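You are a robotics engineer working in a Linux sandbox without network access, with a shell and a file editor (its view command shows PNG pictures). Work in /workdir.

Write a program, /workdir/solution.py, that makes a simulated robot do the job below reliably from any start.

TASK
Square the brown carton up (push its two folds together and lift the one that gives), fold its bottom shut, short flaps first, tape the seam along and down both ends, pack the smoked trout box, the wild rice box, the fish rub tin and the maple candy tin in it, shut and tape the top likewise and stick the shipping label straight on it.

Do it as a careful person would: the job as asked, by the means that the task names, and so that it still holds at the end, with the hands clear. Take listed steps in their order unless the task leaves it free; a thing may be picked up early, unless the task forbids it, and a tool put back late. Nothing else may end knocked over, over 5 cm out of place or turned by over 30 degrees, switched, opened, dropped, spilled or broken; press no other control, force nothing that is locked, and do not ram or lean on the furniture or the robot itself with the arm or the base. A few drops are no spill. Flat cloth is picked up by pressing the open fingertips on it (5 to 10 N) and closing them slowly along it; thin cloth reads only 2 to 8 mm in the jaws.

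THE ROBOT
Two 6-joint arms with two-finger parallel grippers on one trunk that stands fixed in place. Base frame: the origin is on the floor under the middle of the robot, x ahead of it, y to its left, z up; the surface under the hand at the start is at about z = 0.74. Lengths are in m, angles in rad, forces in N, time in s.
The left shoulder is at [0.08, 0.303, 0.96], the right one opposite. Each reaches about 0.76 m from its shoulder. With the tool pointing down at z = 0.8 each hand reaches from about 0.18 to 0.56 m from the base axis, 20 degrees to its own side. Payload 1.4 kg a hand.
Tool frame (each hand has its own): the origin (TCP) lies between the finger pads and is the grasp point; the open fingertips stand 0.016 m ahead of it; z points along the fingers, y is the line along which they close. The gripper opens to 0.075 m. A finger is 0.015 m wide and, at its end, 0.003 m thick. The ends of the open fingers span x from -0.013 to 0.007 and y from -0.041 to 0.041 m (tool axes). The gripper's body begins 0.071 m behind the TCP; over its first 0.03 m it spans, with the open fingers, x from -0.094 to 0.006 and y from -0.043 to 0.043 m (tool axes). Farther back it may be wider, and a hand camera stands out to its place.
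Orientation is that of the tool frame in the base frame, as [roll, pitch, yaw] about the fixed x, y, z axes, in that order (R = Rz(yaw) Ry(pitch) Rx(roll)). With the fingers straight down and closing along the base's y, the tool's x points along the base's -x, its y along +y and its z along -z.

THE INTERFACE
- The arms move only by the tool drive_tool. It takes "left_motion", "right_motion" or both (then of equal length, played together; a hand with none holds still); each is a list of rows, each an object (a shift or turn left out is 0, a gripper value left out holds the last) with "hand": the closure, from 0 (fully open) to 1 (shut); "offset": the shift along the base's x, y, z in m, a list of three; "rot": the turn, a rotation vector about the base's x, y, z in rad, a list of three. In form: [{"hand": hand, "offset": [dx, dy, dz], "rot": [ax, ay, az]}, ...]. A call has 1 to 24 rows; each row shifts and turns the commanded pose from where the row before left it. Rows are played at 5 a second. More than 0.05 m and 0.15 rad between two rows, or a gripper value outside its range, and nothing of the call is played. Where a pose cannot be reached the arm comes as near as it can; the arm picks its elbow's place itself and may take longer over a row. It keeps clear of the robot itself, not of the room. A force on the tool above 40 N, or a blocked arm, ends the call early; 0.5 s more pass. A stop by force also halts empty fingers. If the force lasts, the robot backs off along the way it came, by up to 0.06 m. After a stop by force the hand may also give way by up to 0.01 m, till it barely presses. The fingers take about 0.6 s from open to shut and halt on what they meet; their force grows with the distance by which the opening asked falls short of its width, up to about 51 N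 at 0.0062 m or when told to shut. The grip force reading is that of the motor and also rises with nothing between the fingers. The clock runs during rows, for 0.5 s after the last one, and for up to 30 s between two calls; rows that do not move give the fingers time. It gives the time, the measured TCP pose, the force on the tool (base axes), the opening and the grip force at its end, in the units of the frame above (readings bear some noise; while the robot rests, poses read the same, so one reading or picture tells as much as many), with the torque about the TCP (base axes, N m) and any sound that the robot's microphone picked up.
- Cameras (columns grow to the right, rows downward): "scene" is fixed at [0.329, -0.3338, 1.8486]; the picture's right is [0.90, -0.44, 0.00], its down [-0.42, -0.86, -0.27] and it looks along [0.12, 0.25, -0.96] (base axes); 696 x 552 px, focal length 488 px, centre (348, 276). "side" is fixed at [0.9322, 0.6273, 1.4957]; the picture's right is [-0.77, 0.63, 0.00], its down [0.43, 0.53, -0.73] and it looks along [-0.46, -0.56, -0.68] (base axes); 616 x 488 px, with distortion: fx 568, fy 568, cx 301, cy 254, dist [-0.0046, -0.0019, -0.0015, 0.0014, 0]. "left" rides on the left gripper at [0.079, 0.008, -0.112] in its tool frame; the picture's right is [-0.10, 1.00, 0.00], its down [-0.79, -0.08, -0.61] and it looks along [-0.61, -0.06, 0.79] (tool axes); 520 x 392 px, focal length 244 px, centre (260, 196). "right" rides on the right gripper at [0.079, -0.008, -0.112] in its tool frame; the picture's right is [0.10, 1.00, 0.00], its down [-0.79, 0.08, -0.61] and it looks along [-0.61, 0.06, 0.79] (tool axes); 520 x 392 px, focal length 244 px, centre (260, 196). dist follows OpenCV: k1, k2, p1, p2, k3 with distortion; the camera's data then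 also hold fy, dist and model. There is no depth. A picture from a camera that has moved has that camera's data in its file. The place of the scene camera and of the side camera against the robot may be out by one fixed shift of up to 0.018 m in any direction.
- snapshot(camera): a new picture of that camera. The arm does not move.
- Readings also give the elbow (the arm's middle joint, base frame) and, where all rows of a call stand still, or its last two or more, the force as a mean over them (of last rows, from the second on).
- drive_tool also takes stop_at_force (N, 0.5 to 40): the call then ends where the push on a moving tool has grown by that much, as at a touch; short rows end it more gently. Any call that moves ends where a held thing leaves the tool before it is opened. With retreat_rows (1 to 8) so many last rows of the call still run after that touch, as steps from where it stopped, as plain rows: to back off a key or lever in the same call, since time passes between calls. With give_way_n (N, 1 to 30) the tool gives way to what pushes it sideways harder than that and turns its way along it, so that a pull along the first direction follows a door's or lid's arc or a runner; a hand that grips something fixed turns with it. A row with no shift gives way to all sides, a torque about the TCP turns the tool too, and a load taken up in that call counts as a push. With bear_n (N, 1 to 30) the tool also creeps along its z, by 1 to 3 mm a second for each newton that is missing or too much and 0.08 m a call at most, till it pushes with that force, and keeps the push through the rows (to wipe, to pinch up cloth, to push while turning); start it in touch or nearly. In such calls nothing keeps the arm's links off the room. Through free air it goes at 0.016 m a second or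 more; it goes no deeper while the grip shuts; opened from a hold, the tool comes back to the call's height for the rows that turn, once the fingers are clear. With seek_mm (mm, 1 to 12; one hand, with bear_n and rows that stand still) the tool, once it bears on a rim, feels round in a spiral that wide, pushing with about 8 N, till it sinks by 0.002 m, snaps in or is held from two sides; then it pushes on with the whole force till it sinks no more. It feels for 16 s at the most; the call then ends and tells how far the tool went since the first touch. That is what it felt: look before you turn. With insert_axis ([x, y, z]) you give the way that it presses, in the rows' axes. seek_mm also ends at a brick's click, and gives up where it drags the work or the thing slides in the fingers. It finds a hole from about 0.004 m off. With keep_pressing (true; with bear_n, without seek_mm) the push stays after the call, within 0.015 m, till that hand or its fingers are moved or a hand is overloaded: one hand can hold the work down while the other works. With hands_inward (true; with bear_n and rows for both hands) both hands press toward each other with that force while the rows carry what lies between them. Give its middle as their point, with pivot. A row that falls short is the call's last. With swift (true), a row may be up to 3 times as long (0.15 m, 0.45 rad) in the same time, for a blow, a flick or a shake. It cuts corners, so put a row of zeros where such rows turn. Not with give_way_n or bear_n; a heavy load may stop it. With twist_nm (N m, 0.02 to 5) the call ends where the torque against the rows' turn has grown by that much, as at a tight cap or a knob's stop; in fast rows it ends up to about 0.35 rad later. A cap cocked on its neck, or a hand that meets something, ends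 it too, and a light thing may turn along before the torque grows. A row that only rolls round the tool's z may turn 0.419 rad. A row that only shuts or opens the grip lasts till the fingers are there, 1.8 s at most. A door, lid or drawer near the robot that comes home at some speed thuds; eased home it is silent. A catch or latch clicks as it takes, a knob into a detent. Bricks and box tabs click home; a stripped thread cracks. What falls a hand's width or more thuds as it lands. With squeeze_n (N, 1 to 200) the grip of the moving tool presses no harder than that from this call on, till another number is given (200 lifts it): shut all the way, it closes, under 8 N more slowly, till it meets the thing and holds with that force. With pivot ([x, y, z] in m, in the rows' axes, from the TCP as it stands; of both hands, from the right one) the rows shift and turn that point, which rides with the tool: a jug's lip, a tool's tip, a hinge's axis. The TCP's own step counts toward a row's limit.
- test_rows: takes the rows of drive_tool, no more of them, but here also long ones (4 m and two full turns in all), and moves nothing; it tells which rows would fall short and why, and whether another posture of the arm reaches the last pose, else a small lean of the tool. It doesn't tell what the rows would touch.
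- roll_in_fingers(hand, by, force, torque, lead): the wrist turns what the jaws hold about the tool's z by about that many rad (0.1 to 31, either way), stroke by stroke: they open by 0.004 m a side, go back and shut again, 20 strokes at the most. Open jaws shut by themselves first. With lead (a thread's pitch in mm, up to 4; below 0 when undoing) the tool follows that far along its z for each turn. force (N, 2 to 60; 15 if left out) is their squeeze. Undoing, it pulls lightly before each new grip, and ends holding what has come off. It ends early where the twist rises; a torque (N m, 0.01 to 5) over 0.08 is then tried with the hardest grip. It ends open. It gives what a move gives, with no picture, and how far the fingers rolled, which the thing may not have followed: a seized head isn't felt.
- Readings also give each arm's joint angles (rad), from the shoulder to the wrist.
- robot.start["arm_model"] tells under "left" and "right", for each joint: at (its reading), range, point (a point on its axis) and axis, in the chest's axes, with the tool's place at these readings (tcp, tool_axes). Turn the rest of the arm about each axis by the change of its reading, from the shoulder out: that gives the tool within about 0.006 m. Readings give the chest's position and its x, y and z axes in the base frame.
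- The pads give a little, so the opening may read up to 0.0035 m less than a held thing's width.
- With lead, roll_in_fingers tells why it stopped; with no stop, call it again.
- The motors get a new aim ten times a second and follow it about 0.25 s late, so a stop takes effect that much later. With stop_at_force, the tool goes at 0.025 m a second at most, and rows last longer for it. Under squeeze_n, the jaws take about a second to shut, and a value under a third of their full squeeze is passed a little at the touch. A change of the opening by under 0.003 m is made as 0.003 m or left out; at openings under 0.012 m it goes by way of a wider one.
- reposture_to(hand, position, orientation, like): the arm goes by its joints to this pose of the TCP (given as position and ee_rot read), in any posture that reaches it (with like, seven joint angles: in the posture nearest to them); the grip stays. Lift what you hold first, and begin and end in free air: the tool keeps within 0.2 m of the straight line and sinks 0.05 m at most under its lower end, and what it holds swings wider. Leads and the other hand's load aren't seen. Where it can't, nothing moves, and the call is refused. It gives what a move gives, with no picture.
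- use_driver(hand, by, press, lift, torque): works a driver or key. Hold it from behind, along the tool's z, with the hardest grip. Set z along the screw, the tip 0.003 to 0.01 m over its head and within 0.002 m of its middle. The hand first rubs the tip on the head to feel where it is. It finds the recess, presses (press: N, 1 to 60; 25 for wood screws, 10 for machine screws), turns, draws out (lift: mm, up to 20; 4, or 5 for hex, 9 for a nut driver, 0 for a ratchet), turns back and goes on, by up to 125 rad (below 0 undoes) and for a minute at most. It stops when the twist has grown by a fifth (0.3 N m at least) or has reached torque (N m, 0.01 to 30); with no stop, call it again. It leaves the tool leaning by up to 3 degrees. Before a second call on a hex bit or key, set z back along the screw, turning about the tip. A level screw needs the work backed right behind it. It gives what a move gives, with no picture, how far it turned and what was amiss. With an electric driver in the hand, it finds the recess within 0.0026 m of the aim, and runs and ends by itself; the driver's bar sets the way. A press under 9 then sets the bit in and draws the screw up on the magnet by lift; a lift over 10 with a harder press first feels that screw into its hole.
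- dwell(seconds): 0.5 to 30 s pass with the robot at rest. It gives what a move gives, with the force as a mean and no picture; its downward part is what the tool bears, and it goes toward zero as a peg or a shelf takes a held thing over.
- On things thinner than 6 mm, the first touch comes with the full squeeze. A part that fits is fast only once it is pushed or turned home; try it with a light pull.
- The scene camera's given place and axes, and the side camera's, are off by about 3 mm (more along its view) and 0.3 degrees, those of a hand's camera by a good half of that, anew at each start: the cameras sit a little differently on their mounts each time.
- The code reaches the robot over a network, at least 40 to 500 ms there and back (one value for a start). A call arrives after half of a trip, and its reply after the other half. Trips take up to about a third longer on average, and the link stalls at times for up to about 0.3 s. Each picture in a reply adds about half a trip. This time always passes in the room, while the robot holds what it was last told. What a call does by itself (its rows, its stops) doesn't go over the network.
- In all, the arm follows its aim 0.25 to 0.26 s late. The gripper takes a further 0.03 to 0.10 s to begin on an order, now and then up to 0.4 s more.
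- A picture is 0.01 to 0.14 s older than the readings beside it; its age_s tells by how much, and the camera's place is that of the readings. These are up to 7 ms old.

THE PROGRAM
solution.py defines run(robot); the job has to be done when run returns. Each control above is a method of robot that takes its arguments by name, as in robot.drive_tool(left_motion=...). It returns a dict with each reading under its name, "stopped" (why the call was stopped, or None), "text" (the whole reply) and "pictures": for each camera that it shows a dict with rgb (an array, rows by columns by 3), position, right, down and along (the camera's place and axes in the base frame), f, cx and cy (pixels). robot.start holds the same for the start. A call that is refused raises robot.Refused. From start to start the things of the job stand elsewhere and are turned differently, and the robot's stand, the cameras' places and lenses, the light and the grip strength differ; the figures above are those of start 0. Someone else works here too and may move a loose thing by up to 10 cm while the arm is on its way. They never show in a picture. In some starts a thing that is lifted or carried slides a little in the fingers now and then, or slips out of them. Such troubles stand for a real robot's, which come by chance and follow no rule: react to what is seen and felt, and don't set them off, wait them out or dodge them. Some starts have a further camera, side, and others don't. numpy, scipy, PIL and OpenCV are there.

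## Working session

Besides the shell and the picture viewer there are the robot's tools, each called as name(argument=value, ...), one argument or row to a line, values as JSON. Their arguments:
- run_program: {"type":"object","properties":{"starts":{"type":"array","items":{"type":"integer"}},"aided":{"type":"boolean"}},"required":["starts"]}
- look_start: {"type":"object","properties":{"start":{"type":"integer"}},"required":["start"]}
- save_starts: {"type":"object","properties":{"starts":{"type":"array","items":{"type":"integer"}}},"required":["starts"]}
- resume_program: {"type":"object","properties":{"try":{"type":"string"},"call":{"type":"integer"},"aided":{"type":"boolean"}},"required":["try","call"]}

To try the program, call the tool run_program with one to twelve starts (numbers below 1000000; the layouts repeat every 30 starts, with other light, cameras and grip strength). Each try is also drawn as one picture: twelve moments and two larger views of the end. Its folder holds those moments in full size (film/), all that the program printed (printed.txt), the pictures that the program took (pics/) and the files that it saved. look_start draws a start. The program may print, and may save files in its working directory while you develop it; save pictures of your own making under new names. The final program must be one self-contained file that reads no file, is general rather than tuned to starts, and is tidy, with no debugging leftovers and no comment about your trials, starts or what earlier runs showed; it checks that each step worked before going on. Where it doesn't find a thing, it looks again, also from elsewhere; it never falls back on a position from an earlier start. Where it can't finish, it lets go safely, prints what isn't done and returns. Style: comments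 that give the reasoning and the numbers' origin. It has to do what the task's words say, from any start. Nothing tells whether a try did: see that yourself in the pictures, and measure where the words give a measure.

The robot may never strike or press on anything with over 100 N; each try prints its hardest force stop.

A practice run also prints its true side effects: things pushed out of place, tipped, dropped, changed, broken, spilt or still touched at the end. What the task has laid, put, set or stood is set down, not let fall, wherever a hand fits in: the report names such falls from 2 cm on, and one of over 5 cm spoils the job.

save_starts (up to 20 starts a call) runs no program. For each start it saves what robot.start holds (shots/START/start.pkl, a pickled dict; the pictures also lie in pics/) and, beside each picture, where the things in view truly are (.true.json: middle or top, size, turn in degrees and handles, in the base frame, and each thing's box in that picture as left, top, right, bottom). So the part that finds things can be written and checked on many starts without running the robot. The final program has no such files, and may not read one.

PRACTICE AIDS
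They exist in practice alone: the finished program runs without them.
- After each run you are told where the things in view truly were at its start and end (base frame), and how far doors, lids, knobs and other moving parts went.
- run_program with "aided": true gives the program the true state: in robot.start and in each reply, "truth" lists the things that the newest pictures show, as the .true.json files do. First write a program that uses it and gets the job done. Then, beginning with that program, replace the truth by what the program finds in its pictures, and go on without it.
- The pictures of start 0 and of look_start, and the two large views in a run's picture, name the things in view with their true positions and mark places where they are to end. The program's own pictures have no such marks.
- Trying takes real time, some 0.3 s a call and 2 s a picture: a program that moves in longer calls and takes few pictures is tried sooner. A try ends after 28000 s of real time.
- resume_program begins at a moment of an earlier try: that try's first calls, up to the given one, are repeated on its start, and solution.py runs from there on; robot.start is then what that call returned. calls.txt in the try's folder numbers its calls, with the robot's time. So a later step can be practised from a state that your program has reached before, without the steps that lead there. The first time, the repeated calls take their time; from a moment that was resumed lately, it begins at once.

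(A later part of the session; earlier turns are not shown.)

```bash
cd /workdir && cat parts/00_head.py parts/10_geometry.py parts/20_motion.py
```

```text
"""Square up a carton, shut and tape its bottom, pack it, shut and tape its top, and label it.

Lengths are in m, forces in N, headings and tilts in degrees, joint angles in rad.
A carton's heading h is the direction across it: ahead(h) points to its far long
wall and ahead(h + 90) along the seam, to the robot's left.
"""
import itertools
import math
import re
from collections import namedtuple

import cv2
import numpy as np
from scipy import ndimage, optimize

# ---------------------------------------------------------------- geometry

X, Y, Z = np.eye(3)
ZERO = np.zeros(3)
SIDE = {"left": 1, "right": -1}
TABLE = 0.74


class Failed(Exception):
    """A step did not work."""


def vec(*values):
    return np.array(values, float)


def norm(v):
    return float(np.linalg.norm(v))


def unit(v):
    return v / np.linalg.norm(v)


def at_height(p, z):
    return vec(p[0], p[1], z)


def ahead(heading):
    a = math.radians(heading)
    return vec(math.cos(a), math.sin(a), 0)


def heading_of(v):
    return math.degrees(math.atan2(v[1], v[0]))


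def wrap(angle, period=360):
    return (angle + period / 2) % period - period / 2


def spin(rotation_vector):
    return cv2.Rodrigues(np.asarray(rotation_vector, float))[0]


def rotvec(R):
    return cv2.Rodrigues(R)[0].ravel()


def turn(axis, degrees):
    return spin(axis * math.radians(degrees))


def frame(z, x):
    """Axes with the given z, and with x as near to the given x as can be."""
    z = unit(z)
    x = unit(x - z * (x @ z))
    return np.stack([x, np.cross(z, x), z], 1)


DOWN = frame(-Z, -X)


def down(yaw=0, pitch=0, roll=0):
    """Fingers down, their tips leaning by pitch towards ahead(yaw) and by roll to its left."""
    return turn(Z, yaw) @ turn(X, roll) @ turn(Y, -pitch) @ DOWN


def tip_at(p, R, x=0.0, y=0.0):
    """The TCP that brings the point (x, y) of the fingers' ends, 0.016 ahead of it, to p."""
    return p - R @ vec(x, y, 0.016)


def closure(opening):
    return 1 - opening / 0.075


# ---------------------------------------------------------------- kinematics

# The chain of robot.start["arm_model"], with the upper arm upright and the rest pointing ahead
# at zero. Its third joint is fixed, which leaves six. Each link is the one after its joint.
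# The elbow's limit is drawn in to 0.18 rad short of straight.
JOINT_AXES = (Z, Y, Y, Y, Z, X)
LINKS = (vec(0.02, 0, 0), vec(0, 0, 0.264), vec(0.245, 0, 0.06), vec(0.074, 0, 0), ZERO,
         vec(0.1663, 0, -0.044))
TOOL_AT_ZERO = frame(X, -Z)
LOWEST = vec(-2.5, -1.536, -1.15, -1.536, -1.536, -2.059)
HIGHEST = vec(2.5, 2.059, 1.483, 1.536, 1.536, 2.059)


def shoulder(hand):
    return vec(0.06, 0.3 * SIDE[hand], 0.96)


def chain(hand, q):
    """The TCP, the tool's axes, and a point and the direction of each joint's axis."""
    p, R, points, axes = shoulder(hand), np.eye(3), [], []
    for angle, axis, link in zip(q, JOINT_AXES, LINKS):
        points.append(p)
        axes.append(R @ axis)
        R = R @ spin(axis * angle)
        p = p + R @ link
    return p, R @ TOOL_AT_ZERO, np.array(points), np.array(axes)


def forward(hand, q):
    return chain(hand, q)[:2]


def inverse(hand, p, R):
    """Joint angles for a pose, and how far they are from their limits; below zero, out of reach."""
    M = R @ TOOL_AT_ZERO.T
    x, y, z = p - M @ LINKS[5] - shoulder(hand)
    azimuth = math.atan2(y, x)
    M = spin(-Z * azimuth) @ M
    pitch = math.atan2(-M[2, 0], M[0, 0])
    out = math.hypot(x, y) - LINKS[0][0] - LINKS[3][0] * math.cos(pitch)
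    up = z + LINKS[3][0] * math.sin(pitch)
    upper, fore = LINKS[1][2], math.hypot(*LINKS[2])
    cosine = (out ** 2 + up ** 2 - upper ** 2 - fore ** 2) / (2 * upper * fore)
    bend = math.acos(max(-1, min(1, cosine)))
    lift = math.atan2(out, up) - math.atan2(fore * math.sin(bend), upper + fore * math.cos(bend))
    elbow = bend - math.atan2(LINKS[2][0], LINKS[2][2])
    q = vec(azimuth, lift, elbow, wrap(pitch - lift - elbow, 2 * math.pi),
            math.asin(max(-1, min(1, M[1, 0]))), math.atan2(-M[1, 2], M[1, 1]))
    return q, min((q - LOWEST).min(), (HIGHEST - q).min(), 1 if cosine < 1 else 0.8 - cosine)


def margin(hand, p, R):
    return inverse(hand, p, R)[1]


def leaned(hand, p, R, spare=0.12):
    """R, leaned away from the shoulder by as little as it takes to reach p."""
    axis = np.cross(unit(at_height(p - shoulder(hand), 0)), Z)
    for lean in range(0, 62, 2):
        if margin(hand, p, turn(axis, lean) @ R) > spare:
            return turn(axis, lean) @ R
    return max((turn(axis, lean) @ R for lean in range(0, 62, 2)), key=lambda Q: margin(hand, p, Q))


def joint_torques(hand, q, forces):
    """The joints' torques from forces, given as (place in the tool's frame, force)."""
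    p, R, points, axes = chain(hand, q)
    return sum((np.cross(p + R @ place - points, force) * axes).sum(1) for place, force in forces)


# ---------------------------------------------------------------- motion

# A joint trails its command by torque / STIFFNESS and by its FRICTION band: both follow from
# commanded against read joint angles. Beyond the reading it gives way by FLEX, as the hand
# cameras show. The hand's weight, and its place in the tool frame, serve only for that sag.
STIFFNESS = vec(80, 80, 80, 10, 10, 10)
FRICTION = vec(0.0045, 0.009, 0.008, 0.008, 0.009, 0.007)
FLEX = np.radians([0, 0.1, 0.09, 0.4, 0.8, 0])
HAND_WEIGHT = (vec(-0.032, 0, -0.11), -7.5 * Z)
FINGERTIPS = vec(0, 0, 0.012)

# A waypoint: the true pose, the closure, and the force to press with. None keeps the last.
Way = namedtuple("Way", "p R grip push", defaults=[None] * 4)


class Arm:
    """One arm: turns true poses into commands, and readings into true poses."""

    def __init__(self, hand, reading):
        self.hand = hand
        self.offsets, self.shift = np.zeros(6), ZERO  # true less read; set by calibrate()
        self.load, self.contact = (ZERO, 0.0), FINGERTIPS
        self.origin = None  # the pose at which it took what it carries
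        self.push = ZERO
        self.update(reading)
        self.restart()

    def update(self, reading):
        roll, pitch, yaw = reading[self.hand + "_ee_rot"]
        self.read_pose = (vec(*reading[self.hand + "_position"]),
                          spin(Z * yaw) @ spin(Y * pitch) @ spin(X * roll))
        self.read_q = inverse(self.hand, *self.read_pose)[0]
        self.opening = reading[self.hand + "_grip_width"]

    def restart(self):
        """Go on from where the arm is: after a stop, that is also the robot's command."""
        self.sent, self.push = self.read_pose, ZERO
        self.rubbing, self.trim = np.zeros(6), np.zeros(6)
        self.q = self.true_q()
        self.p, self.R = self.pose()

    def effort(self, q):
        place, weight = self.load
        return joint_torques(self.hand, q, [(self.contact, self.push), (place, weight * Z)])

    def sag(self, q):
        return FLEX * (joint_torques(self.hand, q, [HAND_WEIGHT]) - self.effort(q))

    def true_q(self):
        return self.read_q + self.offsets + self.sag(self.read_q)

    def pose(self):
        p, R = forward(self.hand, self.true_q())
        return p + self.shift, R

    def lag(self):
        """Where the TCP is, less where it should be."""
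        return self.pose()[0] - self.p

    def carry(self, mass_at, weight):
        """Bear a weight that hangs at this point from here on."""
        self.load = (self.R.T @ (mass_at - self.p), weight)

    def aim(self, p, R, push):
        """The pose to command so that the tool comes to rest at p, R and presses with push."""
        q = inverse(self.hand, p - self.shift, R)[0]
        # A joint's friction changes sides within 0.002 rad of turning back.
        self.rubbing = np.clip(self.rubbing + (q - self.q) / 0.002, -1, 1)
        self.q, self.p, self.R, self.push = q, p, R, push
        rest = q - self.offsets - self.sag(q)
        lead = self.effort(q) / STIFFNESS + FRICTION * self.rubbing + self.trim
        # The robot takes an arm that stays 0.1 m behind its command for blocked.
        lead *= 0.085 / max(0.085, norm(forward(self.hand, rest + lead)[0] - forward(self.hand, rest)[0]))
        return forward(self.hand, np.clip(rest + lead, LOWEST + 0.005, HIGHEST - 0.005))

    def raised(self, p, R, grip=None):
        """A waypoint in free air, where the tool may lean if it has to."""
        return Way(p, leaned(self.hand, p, R), grip, ZERO)

    def rise(self, z):
        return self.raised(at_height(self.p, max(z, self.p[2])), self.R)

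    def swing(self, *goals):
        """Waypoints that go to each goal by turning all joints evenly."""
        q, ways = self.q, []
        for goal in goals:
            end = inverse(self.hand, goal.p - self.shift, goal.R)[0]
            for f in np.linspace(0, 1, 2 + int(np.abs(end - q).max() / 0.12))[1:]:
                p, R = forward(self.hand, q + (end - q) * f)
                ways.append(Way(p + self.shift, R, goal.grip, ZERO))
            q = end
        return ways


class Rig:
    """Both arms and the cameras."""

    def __init__(self, robot):
        self.robot = robot
        self.arms = {hand: Arm(hand, robot.start) for hand in SIDE}
        self.left, self.right = self.arms["left"], self.arms["right"]
        self.mounts = {camera: np.zeros(6) for camera in ("scene", *SIDE)}
        self.heard = ""

    def call(self, control, **arguments):
        try:
            reply = getattr(self.robot, control)(**arguments)
        except self.robot.Refused as refusal:
            raise Failed(f"a call was refused ({refusal})")
        if "left_position" in reply:
            for arm in self.arms.values():
                arm.update(reply)
        self.heard += " ".join(line for line in reply["text"].splitlines() if "heard" in line)
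        return reply

    def move(self, left=None, right=None, step=0.03, swivel=0.11, hold=0):
        """Lead the hands through their waypoints in step, then stay for hold rows."""
        lists = {self.arms[hand]: ways if isinstance(ways, list) else [ways]
                 for hand, ways in (("left", left), ("right", right)) if ways is not None}
        rows = []
        for ways in itertools.zip_longest(*lists.values(), fillvalue=Way()):
            legs, count = {}, 1
            for arm, way in zip(lists, ways):
                shift = ZERO if way.p is None else way.p - arm.p
                twist = ZERO if way.R is None else rotvec(way.R @ arm.R.T)
                extra = ZERO if way.push is None else way.push - arm.push
                legs[arm] = (arm.p, arm.R, arm.push, shift, twist, extra, way.grip)
                # Forces grow by 2 N a row at most.
                count = max(count, math.ceil(max(norm(shift) / step, norm(twist) / swivel,
                                                 norm(extra) / 2) - 1e-6))
            for f in np.arange(1, count + 1) / count:
                rows.append({arm: (*arm.aim(p + shift * f, spin(twist * f) @ R, push + extra * f), grip)
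                             for arm, (p, R, push, shift, twist, extra, grip) in legs.items()})
        self.play(rows + rows[-1:] * hold)

    def play(self, rows):
        """Send commanded poses, in calls of 24 rows of at most 0.05 m and 0.15 rad."""
        while rows:
            motions, sources, done = {arm: [] for arm in rows[0]}, [], 0
            while done < len(rows) and len(sources) < 24:
                gaps = {arm: (p - arm.sent[0], rotvec(R @ arm.sent[1].T), grip)
                        for arm, (p, R, grip) in rows[done].items()}
                parts = max(1, *(math.ceil(max(norm(shift) / 0.049, norm(twist) / 0.148))
                                 for shift, twist, _ in gaps.values()))
                for arm, (shift, twist, grip) in gaps.items():
                    row = {"offset": (shift / parts).tolist(), "rot": (twist / parts).tolist()}
                    motions[arm].append(row if grip is None else dict(row, hand=float(grip)))
                    arm.sent = (arm.sent[0] + shift / parts, spin(twist / parts) @ arm.sent[1])
                sources.append(done)
                done += parts == 1
            reply = self.call("drive_tool", **{arm.hand + "_motion": m for arm, m in motions.items()})
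            stopped = reply["stopped"] or ("out of reach" if "out of reach" in reply["text"] else "")
            row = re.search(r"row (\d+)", stopped)
            if "held thing left" in stopped and row:
                # Also said when a flap slides off the fingers; true losses show in the opening.
                for arm in motions:
                    arm.sent = arm.read_pose
                done = sources[int(row.group(1)) - 1]
            elif stopped:
                for arm in motions:
                    arm.restart()
                raise Failed(f"an arm stopped ({stopped})")
            rows = rows[done:]

    def travel(self, left=None, right=None):
        """A quick move through free air."""
        self.move(left, right, step=0.045, swivel=0.14)

    def settle(self, *hands):
        """In free air: take out what the joints' friction has left, down to 2 mm and a degree."""
        for _ in range(2):
            ways = {}
            for hand in hands:
                arm = self.arms[hand]
                p, R = arm.pose()
                if norm(p - arm.p) > 0.002 or norm(rotvec(R @ arm.R.T)) > 0.015:
                    error = arm.q - arm.true_q()
                    off = np.abs(error) > 0.002
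                    arm.rubbing = np.where(off, np.sign(error), arm.rubbing)
                    arm.trim = arm.trim + np.where(off, 0.8 * error, 0)
                    ways[hand] = Way()
            if ways:
                self.move(**ways)

    def park(self, *hands):
        """Beside the trunk, where the scene camera sees past the arms."""
        goals = {hand: Way(vec(0.16, 0.58 * SIDE[hand], 1.0), down(75 * SIDE[hand])) for hand in hands}
        ways = {hand: self.arms[hand].swing(goal) for hand, goal in goals.items()
                if norm(self.arms[hand].p - goal.p) > 0.02}
        if ways:
            self.travel(**ways)

    def look(self, camera="scene"):
        picture = self.call("snapshot", camera=camera)["pictures"][camera]
        view = View(picture, self.arms.get(camera))
        return view.corrected(self.mounts[camera], self.arms.get(camera))


class View:
    """A picture and its camera. Axes: right, down, along."""

    def __init__(self, picture, arm):
        self.rgb, self.f = np.asarray(picture["rgb"]), picture["f"]
        self.centre = vec(picture["cx"], picture["cy"]) - 0.5  # counted from a pixel's middle
        self.p, self.R = vec(*picture["position"]), frame(vec(*picture["along"]), vec(*picture["right"]))
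        self.hand = arm.hand if arm else None
        if arm:
            p, R = arm.read_pose
            self.mount = (R.T @ (self.p - p), R.T @ self.R)
            self.q = arm.read_q + arm.sag(arm.read_q)
        else:
            self.mount = (self.p, self.R)

    def place(self, error, offsets=None, shift=None):
        """The camera's pose for an error (shift, turn) of its mount and for its arm's errors."""
        p, R = self.mount[0] + error[:3], spin(error[3:]) @ self.mount[1]
        if self.hand:
            tcp, tool = forward(self.hand, self.q + offsets)
            return tcp + shift + tool @ p, tool @ R
        return p, R

    def corrected(self, error, arm):
        self.p, self.R = self.place(error, arm.offsets, arm.shift) if arm else self.place(error)
        return self

    def project(self, points):
        seen = (np.asarray(points) - self.p) @ self.R
        return self.centre + self.f * seen[..., :2] / np.maximum(seen[..., 2:], 0.01)

    def bearings(self, pixels):
        flat = (np.asarray(pixels, float) - self.centre) / self.f
        rays = np.concatenate([flat, np.ones_like(flat[..., :1])], -1)
        return rays / np.linalg.norm(rays, axis=-1, keepdims=True)

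    def on_plane(self, pixels, z):
        rays = self.bearings(pixels) @ self.R.T
        return self.p + rays * (z - self.p[2]) / rays[..., 2:]
```

```bash
cd /workdir && cat parts/30_calibration.py parts/40_vision.py
```

```text
# ---------------------------------------------------------------- calibration

# The joints read up to some degrees off and the scene camera is shifted. Both follow from
# pictures of the same things from many postures, by a bundle adjustment.

# The shut fingers and the gripper's body, as a hand camera sees them.
HAND_IN_PICTURE = np.array([(259, 145), (303, 175), (348, 240), (353, 285), (408, 285), (413, 392),
                            (121, 392), (111, 285), (181, 280), (186, 230), (231, 175)])


def level(yaw, dip, roll):
    """Fingers towards ahead(yaw), dipping a little; roll 0 has the camera below them."""
    z = turn(ahead(yaw + 90), dip) @ ahead(yaw)
    return turn(z, roll) @ frame(z, -Z)


# For the left hand; the right takes their mirror images. They work each wrist joint through
# its range, and keep 0.15 m over the things on the table and 0.1 m short of the leaflet.
LOOKOUTS = [(vec(0.25, 0.35, 1.0), down()), (vec(0.40, 0.45, 0.97), down(20, 15)),
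            (vec(0.40, 0.28, 0.95), down(70, 10)), (vec(0.38, 0.15, 1.0), down(0, 20)),
            (vec(0.42, 0.0, 1.0), down(-90, 40)), (vec(0.40, 0.10, 0.93), down(0, 10, -30)),
            (vec(0.42, 0.05, 0.95), level(-70, 25, 60)), (vec(0.45, 0.05, 1.0), level(0, 20, 60)),
            (vec(0.45, 0.2, 1.0), level(0, 30, -60))]


def lookout(hand, p, R):
    mirror = np.diag([1, SIDE[hand], 1])
    return Way(mirror @ p, mirror @ R @ mirror, 1)


def features(view):
    mask = np.full(view.rgb.shape[:2], 255, np.uint8)
    if view.hand:
        cv2.fillPoly(mask, [HAND_IN_PICTURE], 0)
    sift = cv2.SIFT_create(1500, contrastThreshold=0.025)
    points, marks = sift.detectAndCompute(cv2.cvtColor(view.rgb, cv2.COLOR_RGB2GRAY), mask)
    if len(points) < 12:
        return np.zeros((0, 3)), np.zeros((0, 128), np.float32)
    # SIFT doubles the picture first, which shifts its points by a quarter of a pixel.
    return view.bearings([vec(*k.pt) - 0.25 for k in points]), np.sqrt(marks / marks.sum(1, keepdims=True))


def matches(view_a, found_a, view_b, found_b):
    """Pairs of features that are alike, and that fit one motion near the one that was read."""
    (rays_a, marks_a), (rays_b, marks_b) = found_a, found_b
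    if not len(rays_a) or not len(rays_b):
        return []
    distance = 1 - marks_a @ marks_b.T
    i, j = np.arange(len(rays_a)), distance.argmin(1)
    best, second = np.partition(distance, 1, axis=1)[:, :2].T
    normals = np.cross(rays_a @ view_a.R.T, view_b.p - view_a.p)
    miss = np.abs((normals * (rays_b[j] @ view_b.R.T)).sum(1)) / (np.linalg.norm(normals, axis=1) + 1e-9)
    good = (distance.argmin(0)[j] == i) & (best < 0.64 * second) & (miss < 0.12)
    i, j = i[good], j[good]
    if len(i) < 12:
        return []
    _, fits = cv2.findEssentialMat(rays_a[i, :2] / rays_a[i, 2:], rays_b[j, :2] / rays_b[j, 2:],
                                   np.eye(3), cv2.RANSAC, 0.999, 0.005)
    if fits is None or np.count_nonzero(fits) < 12:
        return []
    return list(zip(i[fits.ravel() > 0], j[fits.ravel() > 0]))


def tracks(views):
    """Points seen in three views or more: for each sighting, its point, view and bearing."""
    found = [features(view) for view in views]
    groups = {}
    for a, b in itertools.combinations(range(len(views)), 2):
        for i, j in matches(views[a], found[a], views[b], found[b]):
            joined = groups.get((a, i), frozenset([(a, i)])) | groups.get((b, j), {(b, j)})
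            groups.update(dict.fromkeys(joined, joined))
    groups = [g for g in set(groups.values()) if len(g) >= 3 and len(dict(g)) == len(g)]
    if len(groups) < 40:
        raise Failed("too little is seen to calibrate the arms")
    sightings = [(k, v, found[v][0][i]) for k, group in enumerate(groups) for v, i in group]
    return [np.array(column) for column in zip(*sightings)]


def adjust(views):
    """The errors that explain the views best, and the median miss in pixels that remains.

    Each camera gets 15 numbers: its mount's shift and turn, its arm's joint offsets and shift.
    """
    point, seen_in, bearing = tracks(views)
    focal = np.array([view.f for view in views])[seen_in]
    block = {None: 0, "left": 1, "right": 2}
    # How large they may be, after the robot's description. The scene camera has no arm.
    of_hand = [0.0015] * 3 + [0.003] * 3 + [0.01] * 3 + [0.04] * 3 + [0.015] * 3
    spread = np.array([[0.01] * 3 + [0.005] * 3 + [0] * 9, of_hand, of_hand])
    free = spread > 0
    homes = {hand: inverse(hand, vec(0.35, 0.3 * side, 0.9), DOWN)[0] for hand, side in SIDE.items()}

    def errors(x):
        table = np.zeros(spread.shape)
        table[free] = x * spread[free]
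        return table

    def misses(x, weight):
        table = errors(x)
        poses = [view.place(*np.split(table[block[view.hand]], [6, 12])) for view in views]
        origin, axes = (np.array(column)[seen_in] for column in zip(*poses))
        rays = np.einsum("nij,nj->ni", axes, bearing)
        across = (np.eye(3) - rays[:, :, None] * rays[:, None]) * weight[:, None, None]
        normal, side = np.zeros((point.max() + 1, 3, 3)), np.zeros((point.max() + 1, 3, 1))
        np.add.at(normal, point, across)
        np.add.at(side, point, across @ origin[..., None])
        sight = np.linalg.solve(normal + 1e-3 * np.eye(3), side)[point, :, 0] - origin
        depth = (sight * rays).sum(1)
        return np.cross(sight, rays) * (focal / np.linalg.norm(sight, axis=1))[:, None], depth

    def residuals(x, trust, weight):
        # Pictures leave open a shift of everything together. The arms settle it: ahead of its
        # shoulder, fingers down, a TCP is where it reads but for some millimetres.
        drift = []
        for hand, q in homes.items():
            _, offsets, shift = np.split(errors(x)[block[hand]], [6, 12])
            drift.append(forward(hand, q + offsets)[0] + shift - forward(hand, q)[0] - HOME_BIAS)
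        return np.concatenate([(misses(x, weight)[0] * np.sqrt(trust)[:, None]).ravel() / 0.5,
                               np.ravel(drift) / 0.0015, x])

    x, weight = np.zeros(free.sum()), focal ** 2
    for scale in (20, 20, 8, 8, 3, 3, 1.5, 1.5, 1, 1):  # pixels; wrong matches fade out with it
        miss, depth = misses(x, weight)
        trust = (depth > 0) / (1 + (miss ** 2).sum(1) / scale ** 2) ** 2 + 1e-6
        weight = trust * (focal / np.clip(depth, 0.1, 5)) ** 2
        r = residuals(x, trust, weight)
        slopes = np.stack([residuals(x + d, trust, weight) - r for d in np.eye(len(x)) * 1e-3], 1) / 1e-3
        x = x - np.linalg.solve(slopes.T @ slopes, slopes.T @ r)
    return errors(x), np.median(np.linalg.norm(misses(x, weight)[0], axis=1))


HOME_BIAS = vec(0.002, 0, 0.003)


def calibrate(rig):
    """Correct the arms and the cameras; return all the views that were taken for it."""
    rig.park(*SIDE)
    views = [rig.look()]
    for hand in SIDE:
        for p, R in LOOKOUTS:
            ways = rig.arms[hand].swing(lookout(hand, p, R))
            rig.travel(**{hand: ways + [Way(), Way()]})  # two rows to come to rest
            views.append(rig.look(hand))
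        rig.park(hand)
    table, miss = adjust(views)
    if miss > 1:
        raise Failed("the cameras could not be calibrated")
    for camera, row in zip(("scene", *SIDE), table):
        rig.mounts[camera] = row[:6]
        if camera in SIDE:
            arm = rig.arms[camera]
            arm.offsets, arm.shift = row[6:12], row[12:]
            arm.q, (arm.p, arm.R) = arm.true_q(), arm.pose()
    return [view.corrected(rig.mounts[view.hand or "scene"], rig.arms.get(view.hand)) for view in views]


# ---------------------------------------------------------------- finding things

# Where a thing is: its reference point on the table and its heading.
Place = namedtuple("Place", "p heading")
Good = namedtuple("Good", "name colour length width height")
TROUT = Good("smoked trout box", "red", 0.12, 0.052, 0.028)
RICE = Good("wild rice box", "green", 0.10, 0.05, 0.036)
FISH_RUB = Good("fish rub tin", "yellow", 0.053, 0.053, 0.039)
MAPLE = Good("maple candy tin", "blue", 0.053, 0.053, 0.039)
GOODS = (TROUT, RICE, FISH_RUB, MAPLE)

# The carton: half its length and width, the height of its walls, the depth of its flaps.
HALF_L, HALF_W, WALL, FLAP = 0.11, 0.08, 0.101, 0.08
FLAT_HALF = (WALL / 2 + FLAP, HALF_L + HALF_W)

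# The gun lying on its side, from its handle's middle, with x towards the roller.
GUN_AXIS = TABLE + 0.029
ROLL, ROLLER = vec(0.131, 0.027, 0), vec(0.238, -0.033, 0)
LABEL_HEIGHT = TABLE + 0.075


class Colours:
    """A view's colours against the blue table's, which takes out the cast and the exposure."""

    def __init__(self, view):
        logs = np.log(cv2.GaussianBlur(view.rgb.astype(np.float32), (0, 0), 0.7) + 8)
        x, y = np.meshgrid(np.linspace(0.33, 0.75, 40), np.linspace(-0.62, 0.62, 100))
        table = sample(logs, view.project(np.stack([x, y, 0 * x + TABLE], -1))).reshape(-1, 3)
        table = table[(table[:, 2] - table[:, 0] > 0.1) & (table[:, 0] > math.log(50))]
        logs -= np.median(table, 0) if len(table) else np.median(logs, (0, 1))
        warm, light = logs[..., 0] - logs[..., 2], logs.mean(-1)
        green = logs[..., 1] - (logs[..., 0] + logs[..., 2]) / 2
        self.warm, self.light = warm, light
        # Each bound lies between the two colours that it parts. Grey is at a warmth of 0.25.
        table = (np.abs(warm) < 0.13) & (np.abs(green) < 0.06) & (np.abs(light + 0.15) < 0.45)
        # White print on blue blends to the table's colour, but only in thin lines.
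        self.table = cv2.morphologyEx(table.astype(np.uint8), cv2.MORPH_OPEN, np.ones((5, 5), np.uint8)) > 0
        self.blue = warm < -0.22
        self.red = (warm > 0.7) & (green < -0.08)
        self.green = (green > 0.2) & (warm < 0.6)
        self.yellow = (warm > 1.1) & (green > 0.22 * warm)
        self.orange = (warm > 1.1) & (green > 0.04) & ~self.yellow
        self.brown = (warm > 0.62) & (warm < 1.1) & (np.abs(green - 0.05) < 0.07)
        self.white = (light > 0.33) & (warm < 0.48)
        self.dark = (light < -0.1) & (warm > 0.1) & (warm < 0.5) & (np.abs(green) < 0.08)


def sample(image, pixels):
    pixels = pixels.astype(np.float32)
    return cv2.remap(image.astype(np.float32), pixels[..., 0], pixels[..., 1], cv2.INTER_LINEAR)


def block(half_x, half_y, bottom, top):
    return np.array(list(itertools.product((-half_x, half_x), (-half_y, half_y), (bottom, top))))


def drum(radius, bottom, top):
    return np.array([at_height(ahead(a) * radius, z) for a in range(0, 360, 24) for z in (bottom, top)])


def is_tin(good):
    return good.length == good.width


def shape_of(good):
    """A shape is a list of convex solids, each given by its corners."""
    if is_tin(good):
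        return [drum(good.width / 2, 0, good.height)]
    return [block(good.length / 2, good.width / 2, 0, good.height)]


GUN_SHAPE = [block(0.066, 0.012, 0.016, 0.042) + X * 0.005, drum(0.055, 0.005, 0.053) + ROLL]
LABEL_SHAPE = [block(0.057, 0.038, LABEL_HEIGHT - TABLE, LABEL_HEIGHT - TABLE)]
FLAT_SHAPE = [block(*FLAT_HALF, 0.001, 0.01)]


def placed(shape, x, y, heading):
    R = turn(Z, heading)
    return [solid @ R.T + (x, y, TABLE) for solid in shape]


def outline(view, solids):
    """The solids' picture: a window of the view, and how much of each pixel in it they cover."""
    pixels = [np.clip(view.project(solid), -2000, 2000) for solid in solids]
    size = view.rgb.shape[1::-1]
    low = np.clip(np.vstack(pixels).min(0) - 1, 0, np.subtract(size, 1)).astype(int)
    high = np.clip(np.vstack(pixels).max(0) + 3, low + 1, size).astype(int)
    mask = np.zeros((high - low)[::-1], np.uint8)
    for corners in pixels:
        cv2.fillConvexPoly(mask, cv2.convexHull(((corners - low) * 16).astype(np.int32)), 255, cv2.LINE_AA, 4)
    return np.s_[low[1]:high[1], low[0]:high[0]], mask * np.float32(1 / 255)


def covered(view, image, solids):
    window, mask = outline(view, solids)
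    return float((image[window] * mask).sum())


def share(view, image, solids):
    """The mean of an image over the solids, counting what is outside the view as nothing."""
    whole = max(cv2.contourArea(cv2.convexHull(view.project(solid).astype(np.float32))) for solid in solids)
    return covered(view, image, solids) / max(outline(view, solids)[1].sum(), whole, 1)


def climb(score, start, steps, halvings=5):
    """Pattern search for a maximum, in ever smaller steps."""
    best, value = np.array(start, float), score(start)
    for size in 0.5 ** np.arange(halvings):
        for _ in range(30):
            before = value
            for step in np.vstack([np.diag(steps), -np.diag(steps)]) * size:
                trial = score(best + step)
                if trial > value:
                    best, value = best + step, trial
            if value == before:
                break
    return best, value


def fit_shape(view, evidence, shape, seed, headings):
    """The place near seed where the shape covers most evidence, tried from several headings."""
    evidence = cv2.GaussianBlur(evidence.astype(np.float32), (0, 0), 1.0)

    def score(pose):
        return covered(view, evidence, placed(shape, *pose))

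    starts = sorted(((*seed(heading)[:2], heading) for heading in headings), key=score)[-2:]
    (x, y, heading), _ = max((climb(score, start, (0.008, 0.008, 6)) for start in starts), key=lambda r: r[1])
    return Place(vec(x, y, TABLE), heading)


def blobs(view, mask, z, least, gap=0.012):
    """The middles at height z of a mask's patches on the table, largest first. least is in m2."""
    pixel = norm(view.p - view.on_plane(view.centre, z)) / view.f
    near = cv2.dilate(mask.astype(np.uint8), np.ones((int(gap / pixel) + 1,) * 2, np.uint8))
    count, labels = cv2.connectedComponents(near)
    points = view.on_plane(np.c_[columns, rows], z)
    inside = (np.abs(points[:, 0] - 0.5) < 0.33) & (np.abs(points[:, 1]) < 0.8)
    points, labels = points[inside], labels[rows, columns][inside]
    areas = np.bincount(labels, (np.linalg.norm(points - view.p, axis=1) / view.f) ** 2, count)
    return [points[labels == k].mean(0) for k in np.argsort(-areas) if areas[k] > least]


def spot_good(view, good):
    colours = Colours(view)
    own = getattr(colours, good.colour)
    # The print and the lid's rim count a little; what belongs to other things counts against.
    evidence = np.where(own, 1, np.where(colours.table | colours.brown, -1, np.where(colours.dark, 0, 0.6)))
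    shape = shape_of(good)
    for middle in blobs(view, own, TABLE + good.height * 0.8, 0.0003)[:4]:
        place = fit_shape(view, evidence, shape, lambda _: middle, [0] if is_tin(good) else range(0, 180, 15))
        solids = placed(shape, *place.p[:2], place.heading)
        around = placed([shape[0] * (1.7, 1.7, 1)], *place.p[:2], place.heading)
        # The gun is blue too: its handle runs on past a tin's rim, and its hub lies in the roll.
        gun = good is MAPLE and (covered(view, own, around) > 1.3 * covered(view, own, solids)
                                 or share(view, colours.orange, around) > 0.12)
        if not gun and share(view, own, solids) > 0.15 and share(view, evidence, solids) > 0.5:
            return place
    return None


def spot_gun(view):
    colours = Colours(view)
    evidence = np.where(colours.orange | colours.blue, 1, np.where(colours.table, -1, 0))
    for middle in blobs(view, colours.orange, GUN_AXIS + 0.015, 0.002, gap=0.004)[:3]:
        place = fit_shape(view, evidence, GUN_SHAPE, lambda h: middle - turn(Z, h) @ ROLL, range(-180, 180, 6))
        handle, roll = placed(GUN_SHAPE, *place.p[:2], place.heading)
        if share(view, colours.blue, [handle]) > 0.3 and share(view, evidence, [roll]) > 0.4:
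            return place
    return None


def spot_label(view):
    """Its heading points along it away from the robot: the end that stands out is the near one."""
    colours = Colours(view)
    for middle in blobs(view, colours.white, LABEL_HEIGHT, 0.003, gap=0.004)[:6]:
        # Close the print, which is thinner than 12 mm.
        size = int(0.012 * view.f / norm(middle - view.p)) // 2 * 2 + 1
        paper = cv2.morphologyEx(colours.white.astype(np.uint8), cv2.MORPH_CLOSE, np.ones((size, size), np.uint8))
        place = fit_shape(view, paper * 2.0 - 1, LABEL_SHAPE, lambda _: middle, range(-90, 90, 15))
        inner, outer = (placed([LABEL_SHAPE[0] * (k, k, 1)], *place.p[:2], place.heading) for k in (1, 1.4))
        # It is the one white patch of just its size that has the black feeder around it.
        if (share(view, paper, inner) > 0.85 and covered(view, paper, outer) < 1.12 * covered(view, paper, inner)
                and share(view, colours.dark, outer) > 0.12):
            return Place(place.p, wrap(place.heading, 180))
    return None


def table_in_view(view, colours):
    """The pixels that have the table behind them. The floor around it is as brown as the carton."""
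    mask = np.zeros(colours.table.shape, np.uint8)
    patches, count = ndimage.label(colours.table)
    if count:
        sizes = np.bincount(patches[colours.table])
        rows, columns = np.nonzero(sizes[patches] > 0.05 * sizes.max())
        cv2.fillConvexPoly(mask, cv2.convexHull(np.c_[columns, rows].astype(np.int32)), 1)
    return mask > 0


def spot_flat(view):
    """The flat carton's middle, headed so that its short upper panel is on the left."""
    colours = Colours(view)
    card = colours.brown & table_in_view(view, colours)
    evidence = np.where(colours.table, -1, card)
    solid = cv2.erode(card.astype(np.uint8), np.ones((7, 7), np.uint8)) > 0
    for middle in blobs(view, solid, TABLE + 0.01, 0.02)[:2]:
        place = fit_shape(view, evidence, FLAT_SHAPE, lambda _: middle, range(-90, 90, 10))
        if share(view, evidence, placed(FLAT_SHAPE, *place.p[:2], place.heading)) > 0.5:
            # The slots between the upper flaps are dark lines 0.03 m to the left of the middle.
            def slots(heading):
                grid = np.array([[(x, y, 0.01) for x in (-0.115, -0.1, -0.085, -0.07, 0.07, 0.085, 0.1, 0.115)]
                                 for y in np.arange(0.02, 0.041, 0.001)])
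                lines = sample(colours.light, view.project(placed([grid], *place.p[:2], heading)[0]))
                return (lines - np.median(lines, 0)).mean(1).min()

            return Place(place.p, wrap(min((place.heading, place.heading + 180), key=slots)))
    return None
```

```bash
cd /workdir && cat parts/45_carton_vision.py parts/50_room.py
```

```text
def carton_evidence(view):
    """Card in any light counts for the carton and bare table against it; the rest may hide either."""
    colours = Colours(view)
    card = (colours.warm > 0.62) & ~colours.red & ~colours.yellow
    return np.where(colours.table, -1.0, card * table_in_view(view, colours))


def lying_tube(slant):
    """Squared up and still lying; slant is the short walls' angle from the table."""
    foot = block(FLAT_HALF[0], HALF_L + 0.002, 0, 0)
    return [np.vstack([foot, foot + turn(X, -slant) @ Y * -2 * HALF_W + Z * 0.004])]


def standing(rim, angles, skew=0.0):
    """The walls up to the rim, and the near, far, right and left flaps, folded in by angles."""
    sides = ((-X, HALF_W, HALF_L), (X, HALF_W, HALF_L), (-Y, HALF_L, HALF_W), (Y, HALF_L, HALF_W))
    solids = []
    for (out, distance, half), angle in zip(sides, angles):
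        hinge = out * (distance + 0.001) + np.outer((-half, half), np.cross(Z, out)) + Z * (rim - TABLE)
        a = math.radians(angle)
        solids.append(np.vstack([hinge, hinge * (1, 1, 0)]))
        solids.append(np.vstack([hinge, hinge + FLAP * (Z * math.cos(a) - out * math.sin(a))]))
    if rim < TABLE + WALL + FLAP / 2:  # upright, it has its bottom
        solids.append(block(HALF_W, HALF_L, 0, 0.008))
    return [solid + np.outer(solid[:, 0], Y) * math.radians(skew) for solid in solids]


def shut(top):
    return [block(HALF_W + 0.002, HALF_L + 0.002, 0, top - TABLE)]


def fit_carton(view, shape, guess, extras=(), spreads=(), reach=0.12):
    """Fit shape(*extras) near the guess. Each extra may stray by about its spread.

    Returns the place, the extras, and the share of the outline that is card less that which is table.
    """
    evidence = cv2.GaussianBlur(carton_evidence(view).astype(np.float32), (0, 0), 1.0)
    pixel = norm(view.p - guess.p) / view.f

    def score(x):
        strain = (((x[3:] - np.array(extras)) / spreads) ** 2).sum() if extras else 0
        return covered(view, evidence, placed(shape(*x[3:]), *x[:3])) * pixel ** 2 - 2e-5 * strain

    shifts = np.arange(-reach, reach + 0.001, 0.03)
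    starts = [vec(guess.p[0] + dx, guess.p[1] + dy, guess.heading, *extras) for dx in shifts for dy in shifts]
    x, _ = climb(score, max(starts, key=score), (0.012, 0.012, 6, *spreads), halvings=6)
    return Place(vec(*x[:2], TABLE), x[2]), x[3:], share(view, evidence, placed(shape(*x[3:]), *x[:3]))


def lookout_over(hand, p):
    """A pose, above all that stands on the table, from which the hand's camera sees p."""
    out = at_height(p - shoulder(hand), 0)
    reach = np.clip(norm(out) - 0.08, 0.2, 0.36)
    pitch = math.degrees(math.atan2(norm(out) - reach, 1.0 - TABLE))
    return Way(at_height(shoulder(hand) + unit(out) * reach, 1.0), down(heading_of(out), pitch), 0)


def find(rig, what, spot, hand, near=(), view=None):
    """Look from above; failing that, with the hand's camera, where it was and over its side."""
    found = spot(view or rig.look())
    others = [vec(x, y * SIDE[hand], TABLE) for x, y in ((0.45, 0.45), (0.3, 0.35), (0.6, 0.3), (0.35, 0.6))]
    for p in [*near, *others]:
        if not found:
            rig.travel(**{hand: rig.arms[hand].swing(lookout_over(hand, p)) + [Way(), Way()]})
            found = spot(rig.look(hand))
    if not found:
        raise Failed(f"the {what} is nowhere to be seen")
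    return found


def still_there(view, shape, place):
    """Whatever hides part of a thing, bare table shows in its outline only if it was moved."""
    return share(view, Colours(view).table, put(shape, place)) < 0.1


# ---------------------------------------------------------------- room on the table

CELL = 0.005
GRID = np.stack(np.meshgrid(np.arange(0.1, 0.9, CELL), np.arange(-0.85, 0.85, CELL), TABLE, indexing="ij"), -1)[:, :, 0]

# Where the carton is worked on: the places at which both arms reach all that each step needs.
FLAT_AT = Place(vec(0.42, 0.02, TABLE), 0)
STAND_AT = Place(vec(0.43, 0.02, TABLE), 0)
SHUT_AT = Place(vec(0.45, -0.105, TABLE), 5)
TURNED_AT = Place(vec(0.41, -0.05, TABLE), 4)
PACK_AT = Place(vec(0.40, 0.02, TABLE), 0)
GOODS_FROM_Y = 0.29  # to the right of this the left hand works low over the table
PLATE_EDGE = 0.16  # the robot's own base plate ends at x = 0.15

GUN_PLAN = GUN_SHAPE + [np.vstack([drum(0.018, 0, 0) + ROLLER, block(0.03, 0.035, 0, 0) + (0.09, 0.02, 0)])]
# Discs (x, y, radius) that cover the gun and the open fingers at its handle, and the hand above them.
GUN_DISCS = [(-0.05, 0, 0.014), (-0.02, 0, 0.014), (0.035, 0.028, 0.014), (0.035, -0.028, 0.014),
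             (0.06, 0.03, 0.02), (*ROLL[:2], 0.056), (0.2, -0.01, 0.028), (*ROLLER[:2], 0.018)]
GUN_HAND_DISCS = [(-0.01, 0, 0.055), (0.05, 0, 0.05), (0.137, 0, 0.02), (-0.06, 0, 0.02)]


def put(shape, place):
    return placed(shape, *place.p[:2], place.heading)


def cells(points):
    return np.clip(np.round((points - GRID[0, 0])[..., :2] / CELL).astype(int), 0, np.subtract(GRID.shape[:2], 1))


def footprint(solids):
    mask = np.zeros(GRID.shape[:2], np.uint8)
    for solid in solids:
        cv2.fillConvexPoly(mask, cv2.convexHull(cells(solid)[:, ::-1].astype(np.int32)), 1)
    return mask > 0


def gaps_to(mask):
    """Each cell's distance from a mask; below zero inside it."""
    return (ndimage.distance_transform_edt(~mask) - ndimage.distance_transform_edt(mask)) * CELL


def room(gaps, p, heading, discs):
    """The least gap that discs leave when placed at p, or at each of many points p."""
    R = turn(Z, heading)
    return np.min([gaps[tuple(np.moveaxis(cells(p + R @ vec(x, y, 0)), -1, 0))] - r for x, y, r in discs], 0)


class Bench:
    """The table's extent, what stands fixed on it, and where the loose things were last seen."""

    def __init__(self, views, flat, gun, goods):
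        self.flat, self.gun, self.goods = flat, gun, goods
        self.gun_home = gun
        votes = 0
        for view in views:
            # From afar a hand camera would take the blue wall behind the table's edge for table.
            near = np.linalg.norm(GRID - view.p, axis=-1) < 0.6
            votes += sample(Colours(view).table, view.project(GRID)) * (near if view.hand else 2)
        bare = ndimage.binary_opening(votes >= 2, iterations=2)
        patches, _ = ndimage.label(bare)
        top = footprint([GRID[patches == np.argmax(np.bincount(patches[bare]))]])
        loose = footprint(put(FLAT_SHAPE, flat) + put(GUN_PLAN, gun) + self.solids_of_goods())
        self.fixed = ndimage.binary_opening(top & ~bare & (gaps_to(loose) > 0.025), iterations=3)
        self.inside = gaps_to(~top)

    def solids_of_goods(self, but=None):
        return [put(shape_of(good), place)[0] for good, place in self.goods.items() if good is not but]

    def gaps(self, solids):
        return gaps_to(self.fixed | footprint(solids))

    def flat_moves(self):
        """The slides that take the flat carton to its place: (from, to, heading of the two hands).

        The hands stay left and right of it, within 50 degrees, so a large turn goes in parts.
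        """
        place, moves = self.flat, []
        while not moves or abs(place.heading) > 1e-6:
            hands = wrap(place.heading, 90)
            heading = wrap(place.heading + np.clip(-place.heading, -50 - hands, 50 - hands))
            p = FLAT_AT.p
            if abs(heading) > 1e-6:  # keep its corners' circle clear, and its middle on the table
                choices = FLAT_AT.p + np.outer(np.arange(-0.1, 0.06, 0.01), X)
                spare = np.minimum(room(self.gaps([]), choices, 0, [(0, 0, math.hypot(*FLAT_HALF))]),
                                   room(self.inside, choices, 0, [(0, 0, 0.12)]))
                p = choices[np.argmax(spare)]
            moves.append((place, Place(p, heading), hands))
            place = moves[-1][1]
        return moves

    def flat_sweep(self):
        """What the flat carton, and the fingers at its edges, pass over on those slides."""
        solids = []
        for start, end, hands in self.flat_moves():
            half = half_between_hands(start, hands)
            for f in np.linspace(0, 1, 9):
                p, change = start.p + (end.p - start.p) * f, wrap(end.heading - start.heading) * f
                solids += put(FLAT_SHAPE, Place(p, start.heading + change))
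                solids += put([block(0.04, half + 0.045, 0, 0)], Place(p, hands + change))
        return solids

    def gun_stand(self):
        """Where to lay the gun so that it is out of the way and can be held from either end.

        Taping needs the hand turned half round from how it first reaches the gun. The wrist has
        both turns only when the gun lies across the arm.
        """
        at_work = put(shut(TABLE), SHUT_AT)
        low, high = self.gaps(self.flat_sweep() + at_work), gaps_to(footprint(at_work))
        high = np.minimum(high, GRID[..., 0] - PLATE_EDGE + 0.015)
        points = GRID[:90:2, 20:160:2].reshape(-1, 3)
        choices = []
        for heading in range(-120, -39, 5):
            spare = np.min([room(low, points, heading, GUN_DISCS),
                            room(high, points, heading, GUN_HAND_DISCS) - 0.005,
                            room(self.inside, points, heading, [(*GUN_MASS[:2], 0.02), (*ROLLER[:2], -0.01)])], 0)
            # More than 25 mm of room gains nothing; then nearer to the seam's start is better.
            merit = np.minimum(spare, 0.025) - 0.02 * np.linalg.norm(points - (0.27, -0.25, TABLE), axis=1)
            choices += [(m, Place(p, heading)) for m, p in zip(merit, points) if m > -0.01]
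        for _, place in sorted(choices, key=lambda choice: -choice[0]):
            holds = [gun_hold(place, taping) for taping in (False, True)]
            if min(margin("right", p + Z * lift, R) for p, R in holds for lift in (0, 0.1)) > 0.08:
                return place
        raise Failed("there is no room to lay the gun ready")


def half_between_hands(flat, hands):
    """From the flat carton's middle to the edges that hands of this heading push on."""
    return FLAT_HALF[1] if abs(wrap(flat.heading - hands, 180)) < 45 else FLAT_HALF[0]


def gun_hold(place, taping, pitch=12):
    """The tool on the gun's handle, as near to the heavy roll as the fingers' shape allows."""
    p = at_height(place.p, GUN_AXIS + 0.002)
    if taping:
        return p + ahead(place.heading) * TAPING_GRIP, down(place.heading + 180)
    return p + ahead(place.heading) * 0.03, down(place.heading, pitch)


TAPING_GRIP = 0.055
GUN_MASS, GUN_WEIGHT = vec(0.115, 0.005, 0), 4.2  # from how far the arm sags under it

# How a good is held: the tool's yaw against the good's heading, its pitch, and how far the TCP is
# short of the good's middle and under its top.
Hold = namedtuple("Hold", "yaw pitch short sink")
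CAMERA = vec(0.087, 0, -0.122)  # its housing, a ball of 0.017 m

# In the carton the camera's stalk rests over a flap's edge, so the TCP gets no lower than 0.802.
# The goods are therefore held by their very top, and the boxes by their near end, far end down.
PACKING_HOLDS = {TROUT: (12, 0.04, -0.005), RICE: (0, 0.035, -0.001), FISH_RUB: (4, 0, -0.005), MAPLE: (4, 0, -0.005)}


def holds_of(good, place, packing):
    """The ways to hold a good, each with a cost for being less sure."""
    if is_tin(good):
        yaws = [(yaw - place.heading, abs(yaw) / 30) for yaw in range(-90, 91, 10)]
    else:  # closing on a box turns it into line
        yaws = [(end + off, abs(off)) for end in (0, 180) for off in ([0] if packing else (0, -12, 12, -25, 25, -35, 35))]
    if packing:
        return [(Hold(yaw, *PACKING_HOLDS[good]), cost) for yaw, cost in yaws]
    return [(Hold(yaw, pitch, short, 0.004), cost + pitch / 4 + short * 200) for yaw, cost in yaws
            for pitch in range(0, 59, 4) for short in ([0] if is_tin(good) else (0, 0.015, 0.03))]


def tool_on(good, place, hold):
    yaw = place.heading + hold.yaw
    return at_height(place.p - ahead(place.heading + round(hold.yaw / 180) * 180) * hold.short,
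                     TABLE + good.height - hold.sink), down(yaw, hold.pitch)


def room_for_hold(gaps, good, place, hold):
    """The least gap around the open fingers and a low camera; -1 if out of the arm's reach."""
    p, R = tool_on(good, place, hold)
    camera = p + R @ CAMERA
    if margin("left", p, R) < 0.04 or camera[2] < TABLE + 0.022 or camera[0] < PLATE_EDGE + 0.02:
        return -1
    discs = [(x, y, 0.008) for x in (-0.01, 0.015) for y in (-0.042, 0.042)]
    if camera[2] < TABLE + 0.065:
        discs.append((-norm((camera - p)[:2]), 0, 0.02))
    return room(gaps, p, place.heading + hold.yaw, discs)


def best_hold(bench, good, place, packing):
    gaps = bench.gaps(bench.solids_of_goods(but=good))
    rated = [(min(spare, 0.01) * 1000 - cost, hold) for hold, cost in holds_of(good, place, packing)
             for spare in [room_for_hold(gaps, good, place, hold)] if spare > (0.002 if packing else -0.006)]
    return max(rated, key=lambda pair: pair[0])[1] if rated else None


def discs_of(good):
    reach = (good.length - good.width) / 2
    return [(x, 0, good.width * (0.5 if is_tin(good) else 0.6)) for x in (-reach, 0, reach)]


def spot_for(bench, good, hold, keep_out):
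    """A free place, beyond keep_out, that this hold reaches and from which the good can be packed."""
    others = bench.gaps(bench.solids_of_goods(but=good))
    zone = np.minimum(keep_out, bench.inside)
    points = GRID[::2, ::2].reshape(-1, 3)
    points = points[np.linalg.norm((points - shoulder("left"))[:, :2], axis=1) < 0.5]
    choices = []
    for heading in (0, 30, -30, 60):
        # 25 mm beside a good leave room for an open finger.
        spare = np.minimum(room(zone, points, heading, discs_of(good)) + 0.02, room(others, points, heading, discs_of(good)))
        merit = np.minimum(spare, 0.04) - 0.02 * np.linalg.norm(points - (0.4, 0.36, TABLE), axis=1) - abs(heading) * 2e-5
        choices += [(m, Place(p, heading)) for m, s, p in zip(merit, spare, points) if s > 0.025]
    for _, place in sorted(choices, key=lambda choice: -choice[0]):
        holds = (hold._replace(yaw=0), Hold(0, *PACKING_HOLDS[good]))
        # With 15 mm of reach to spare, as it will not come down just there.
        farther = Place(place.p + unit(at_height(place.p - shoulder("left"), 0)) * 0.015, place.heading)
        if min(room_for_hold(others, good, at, h) for h in holds for at in (place, farther)) > 0.003:
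            return place
    raise Failed(f"there is no room to set the {good.name} aside")
```

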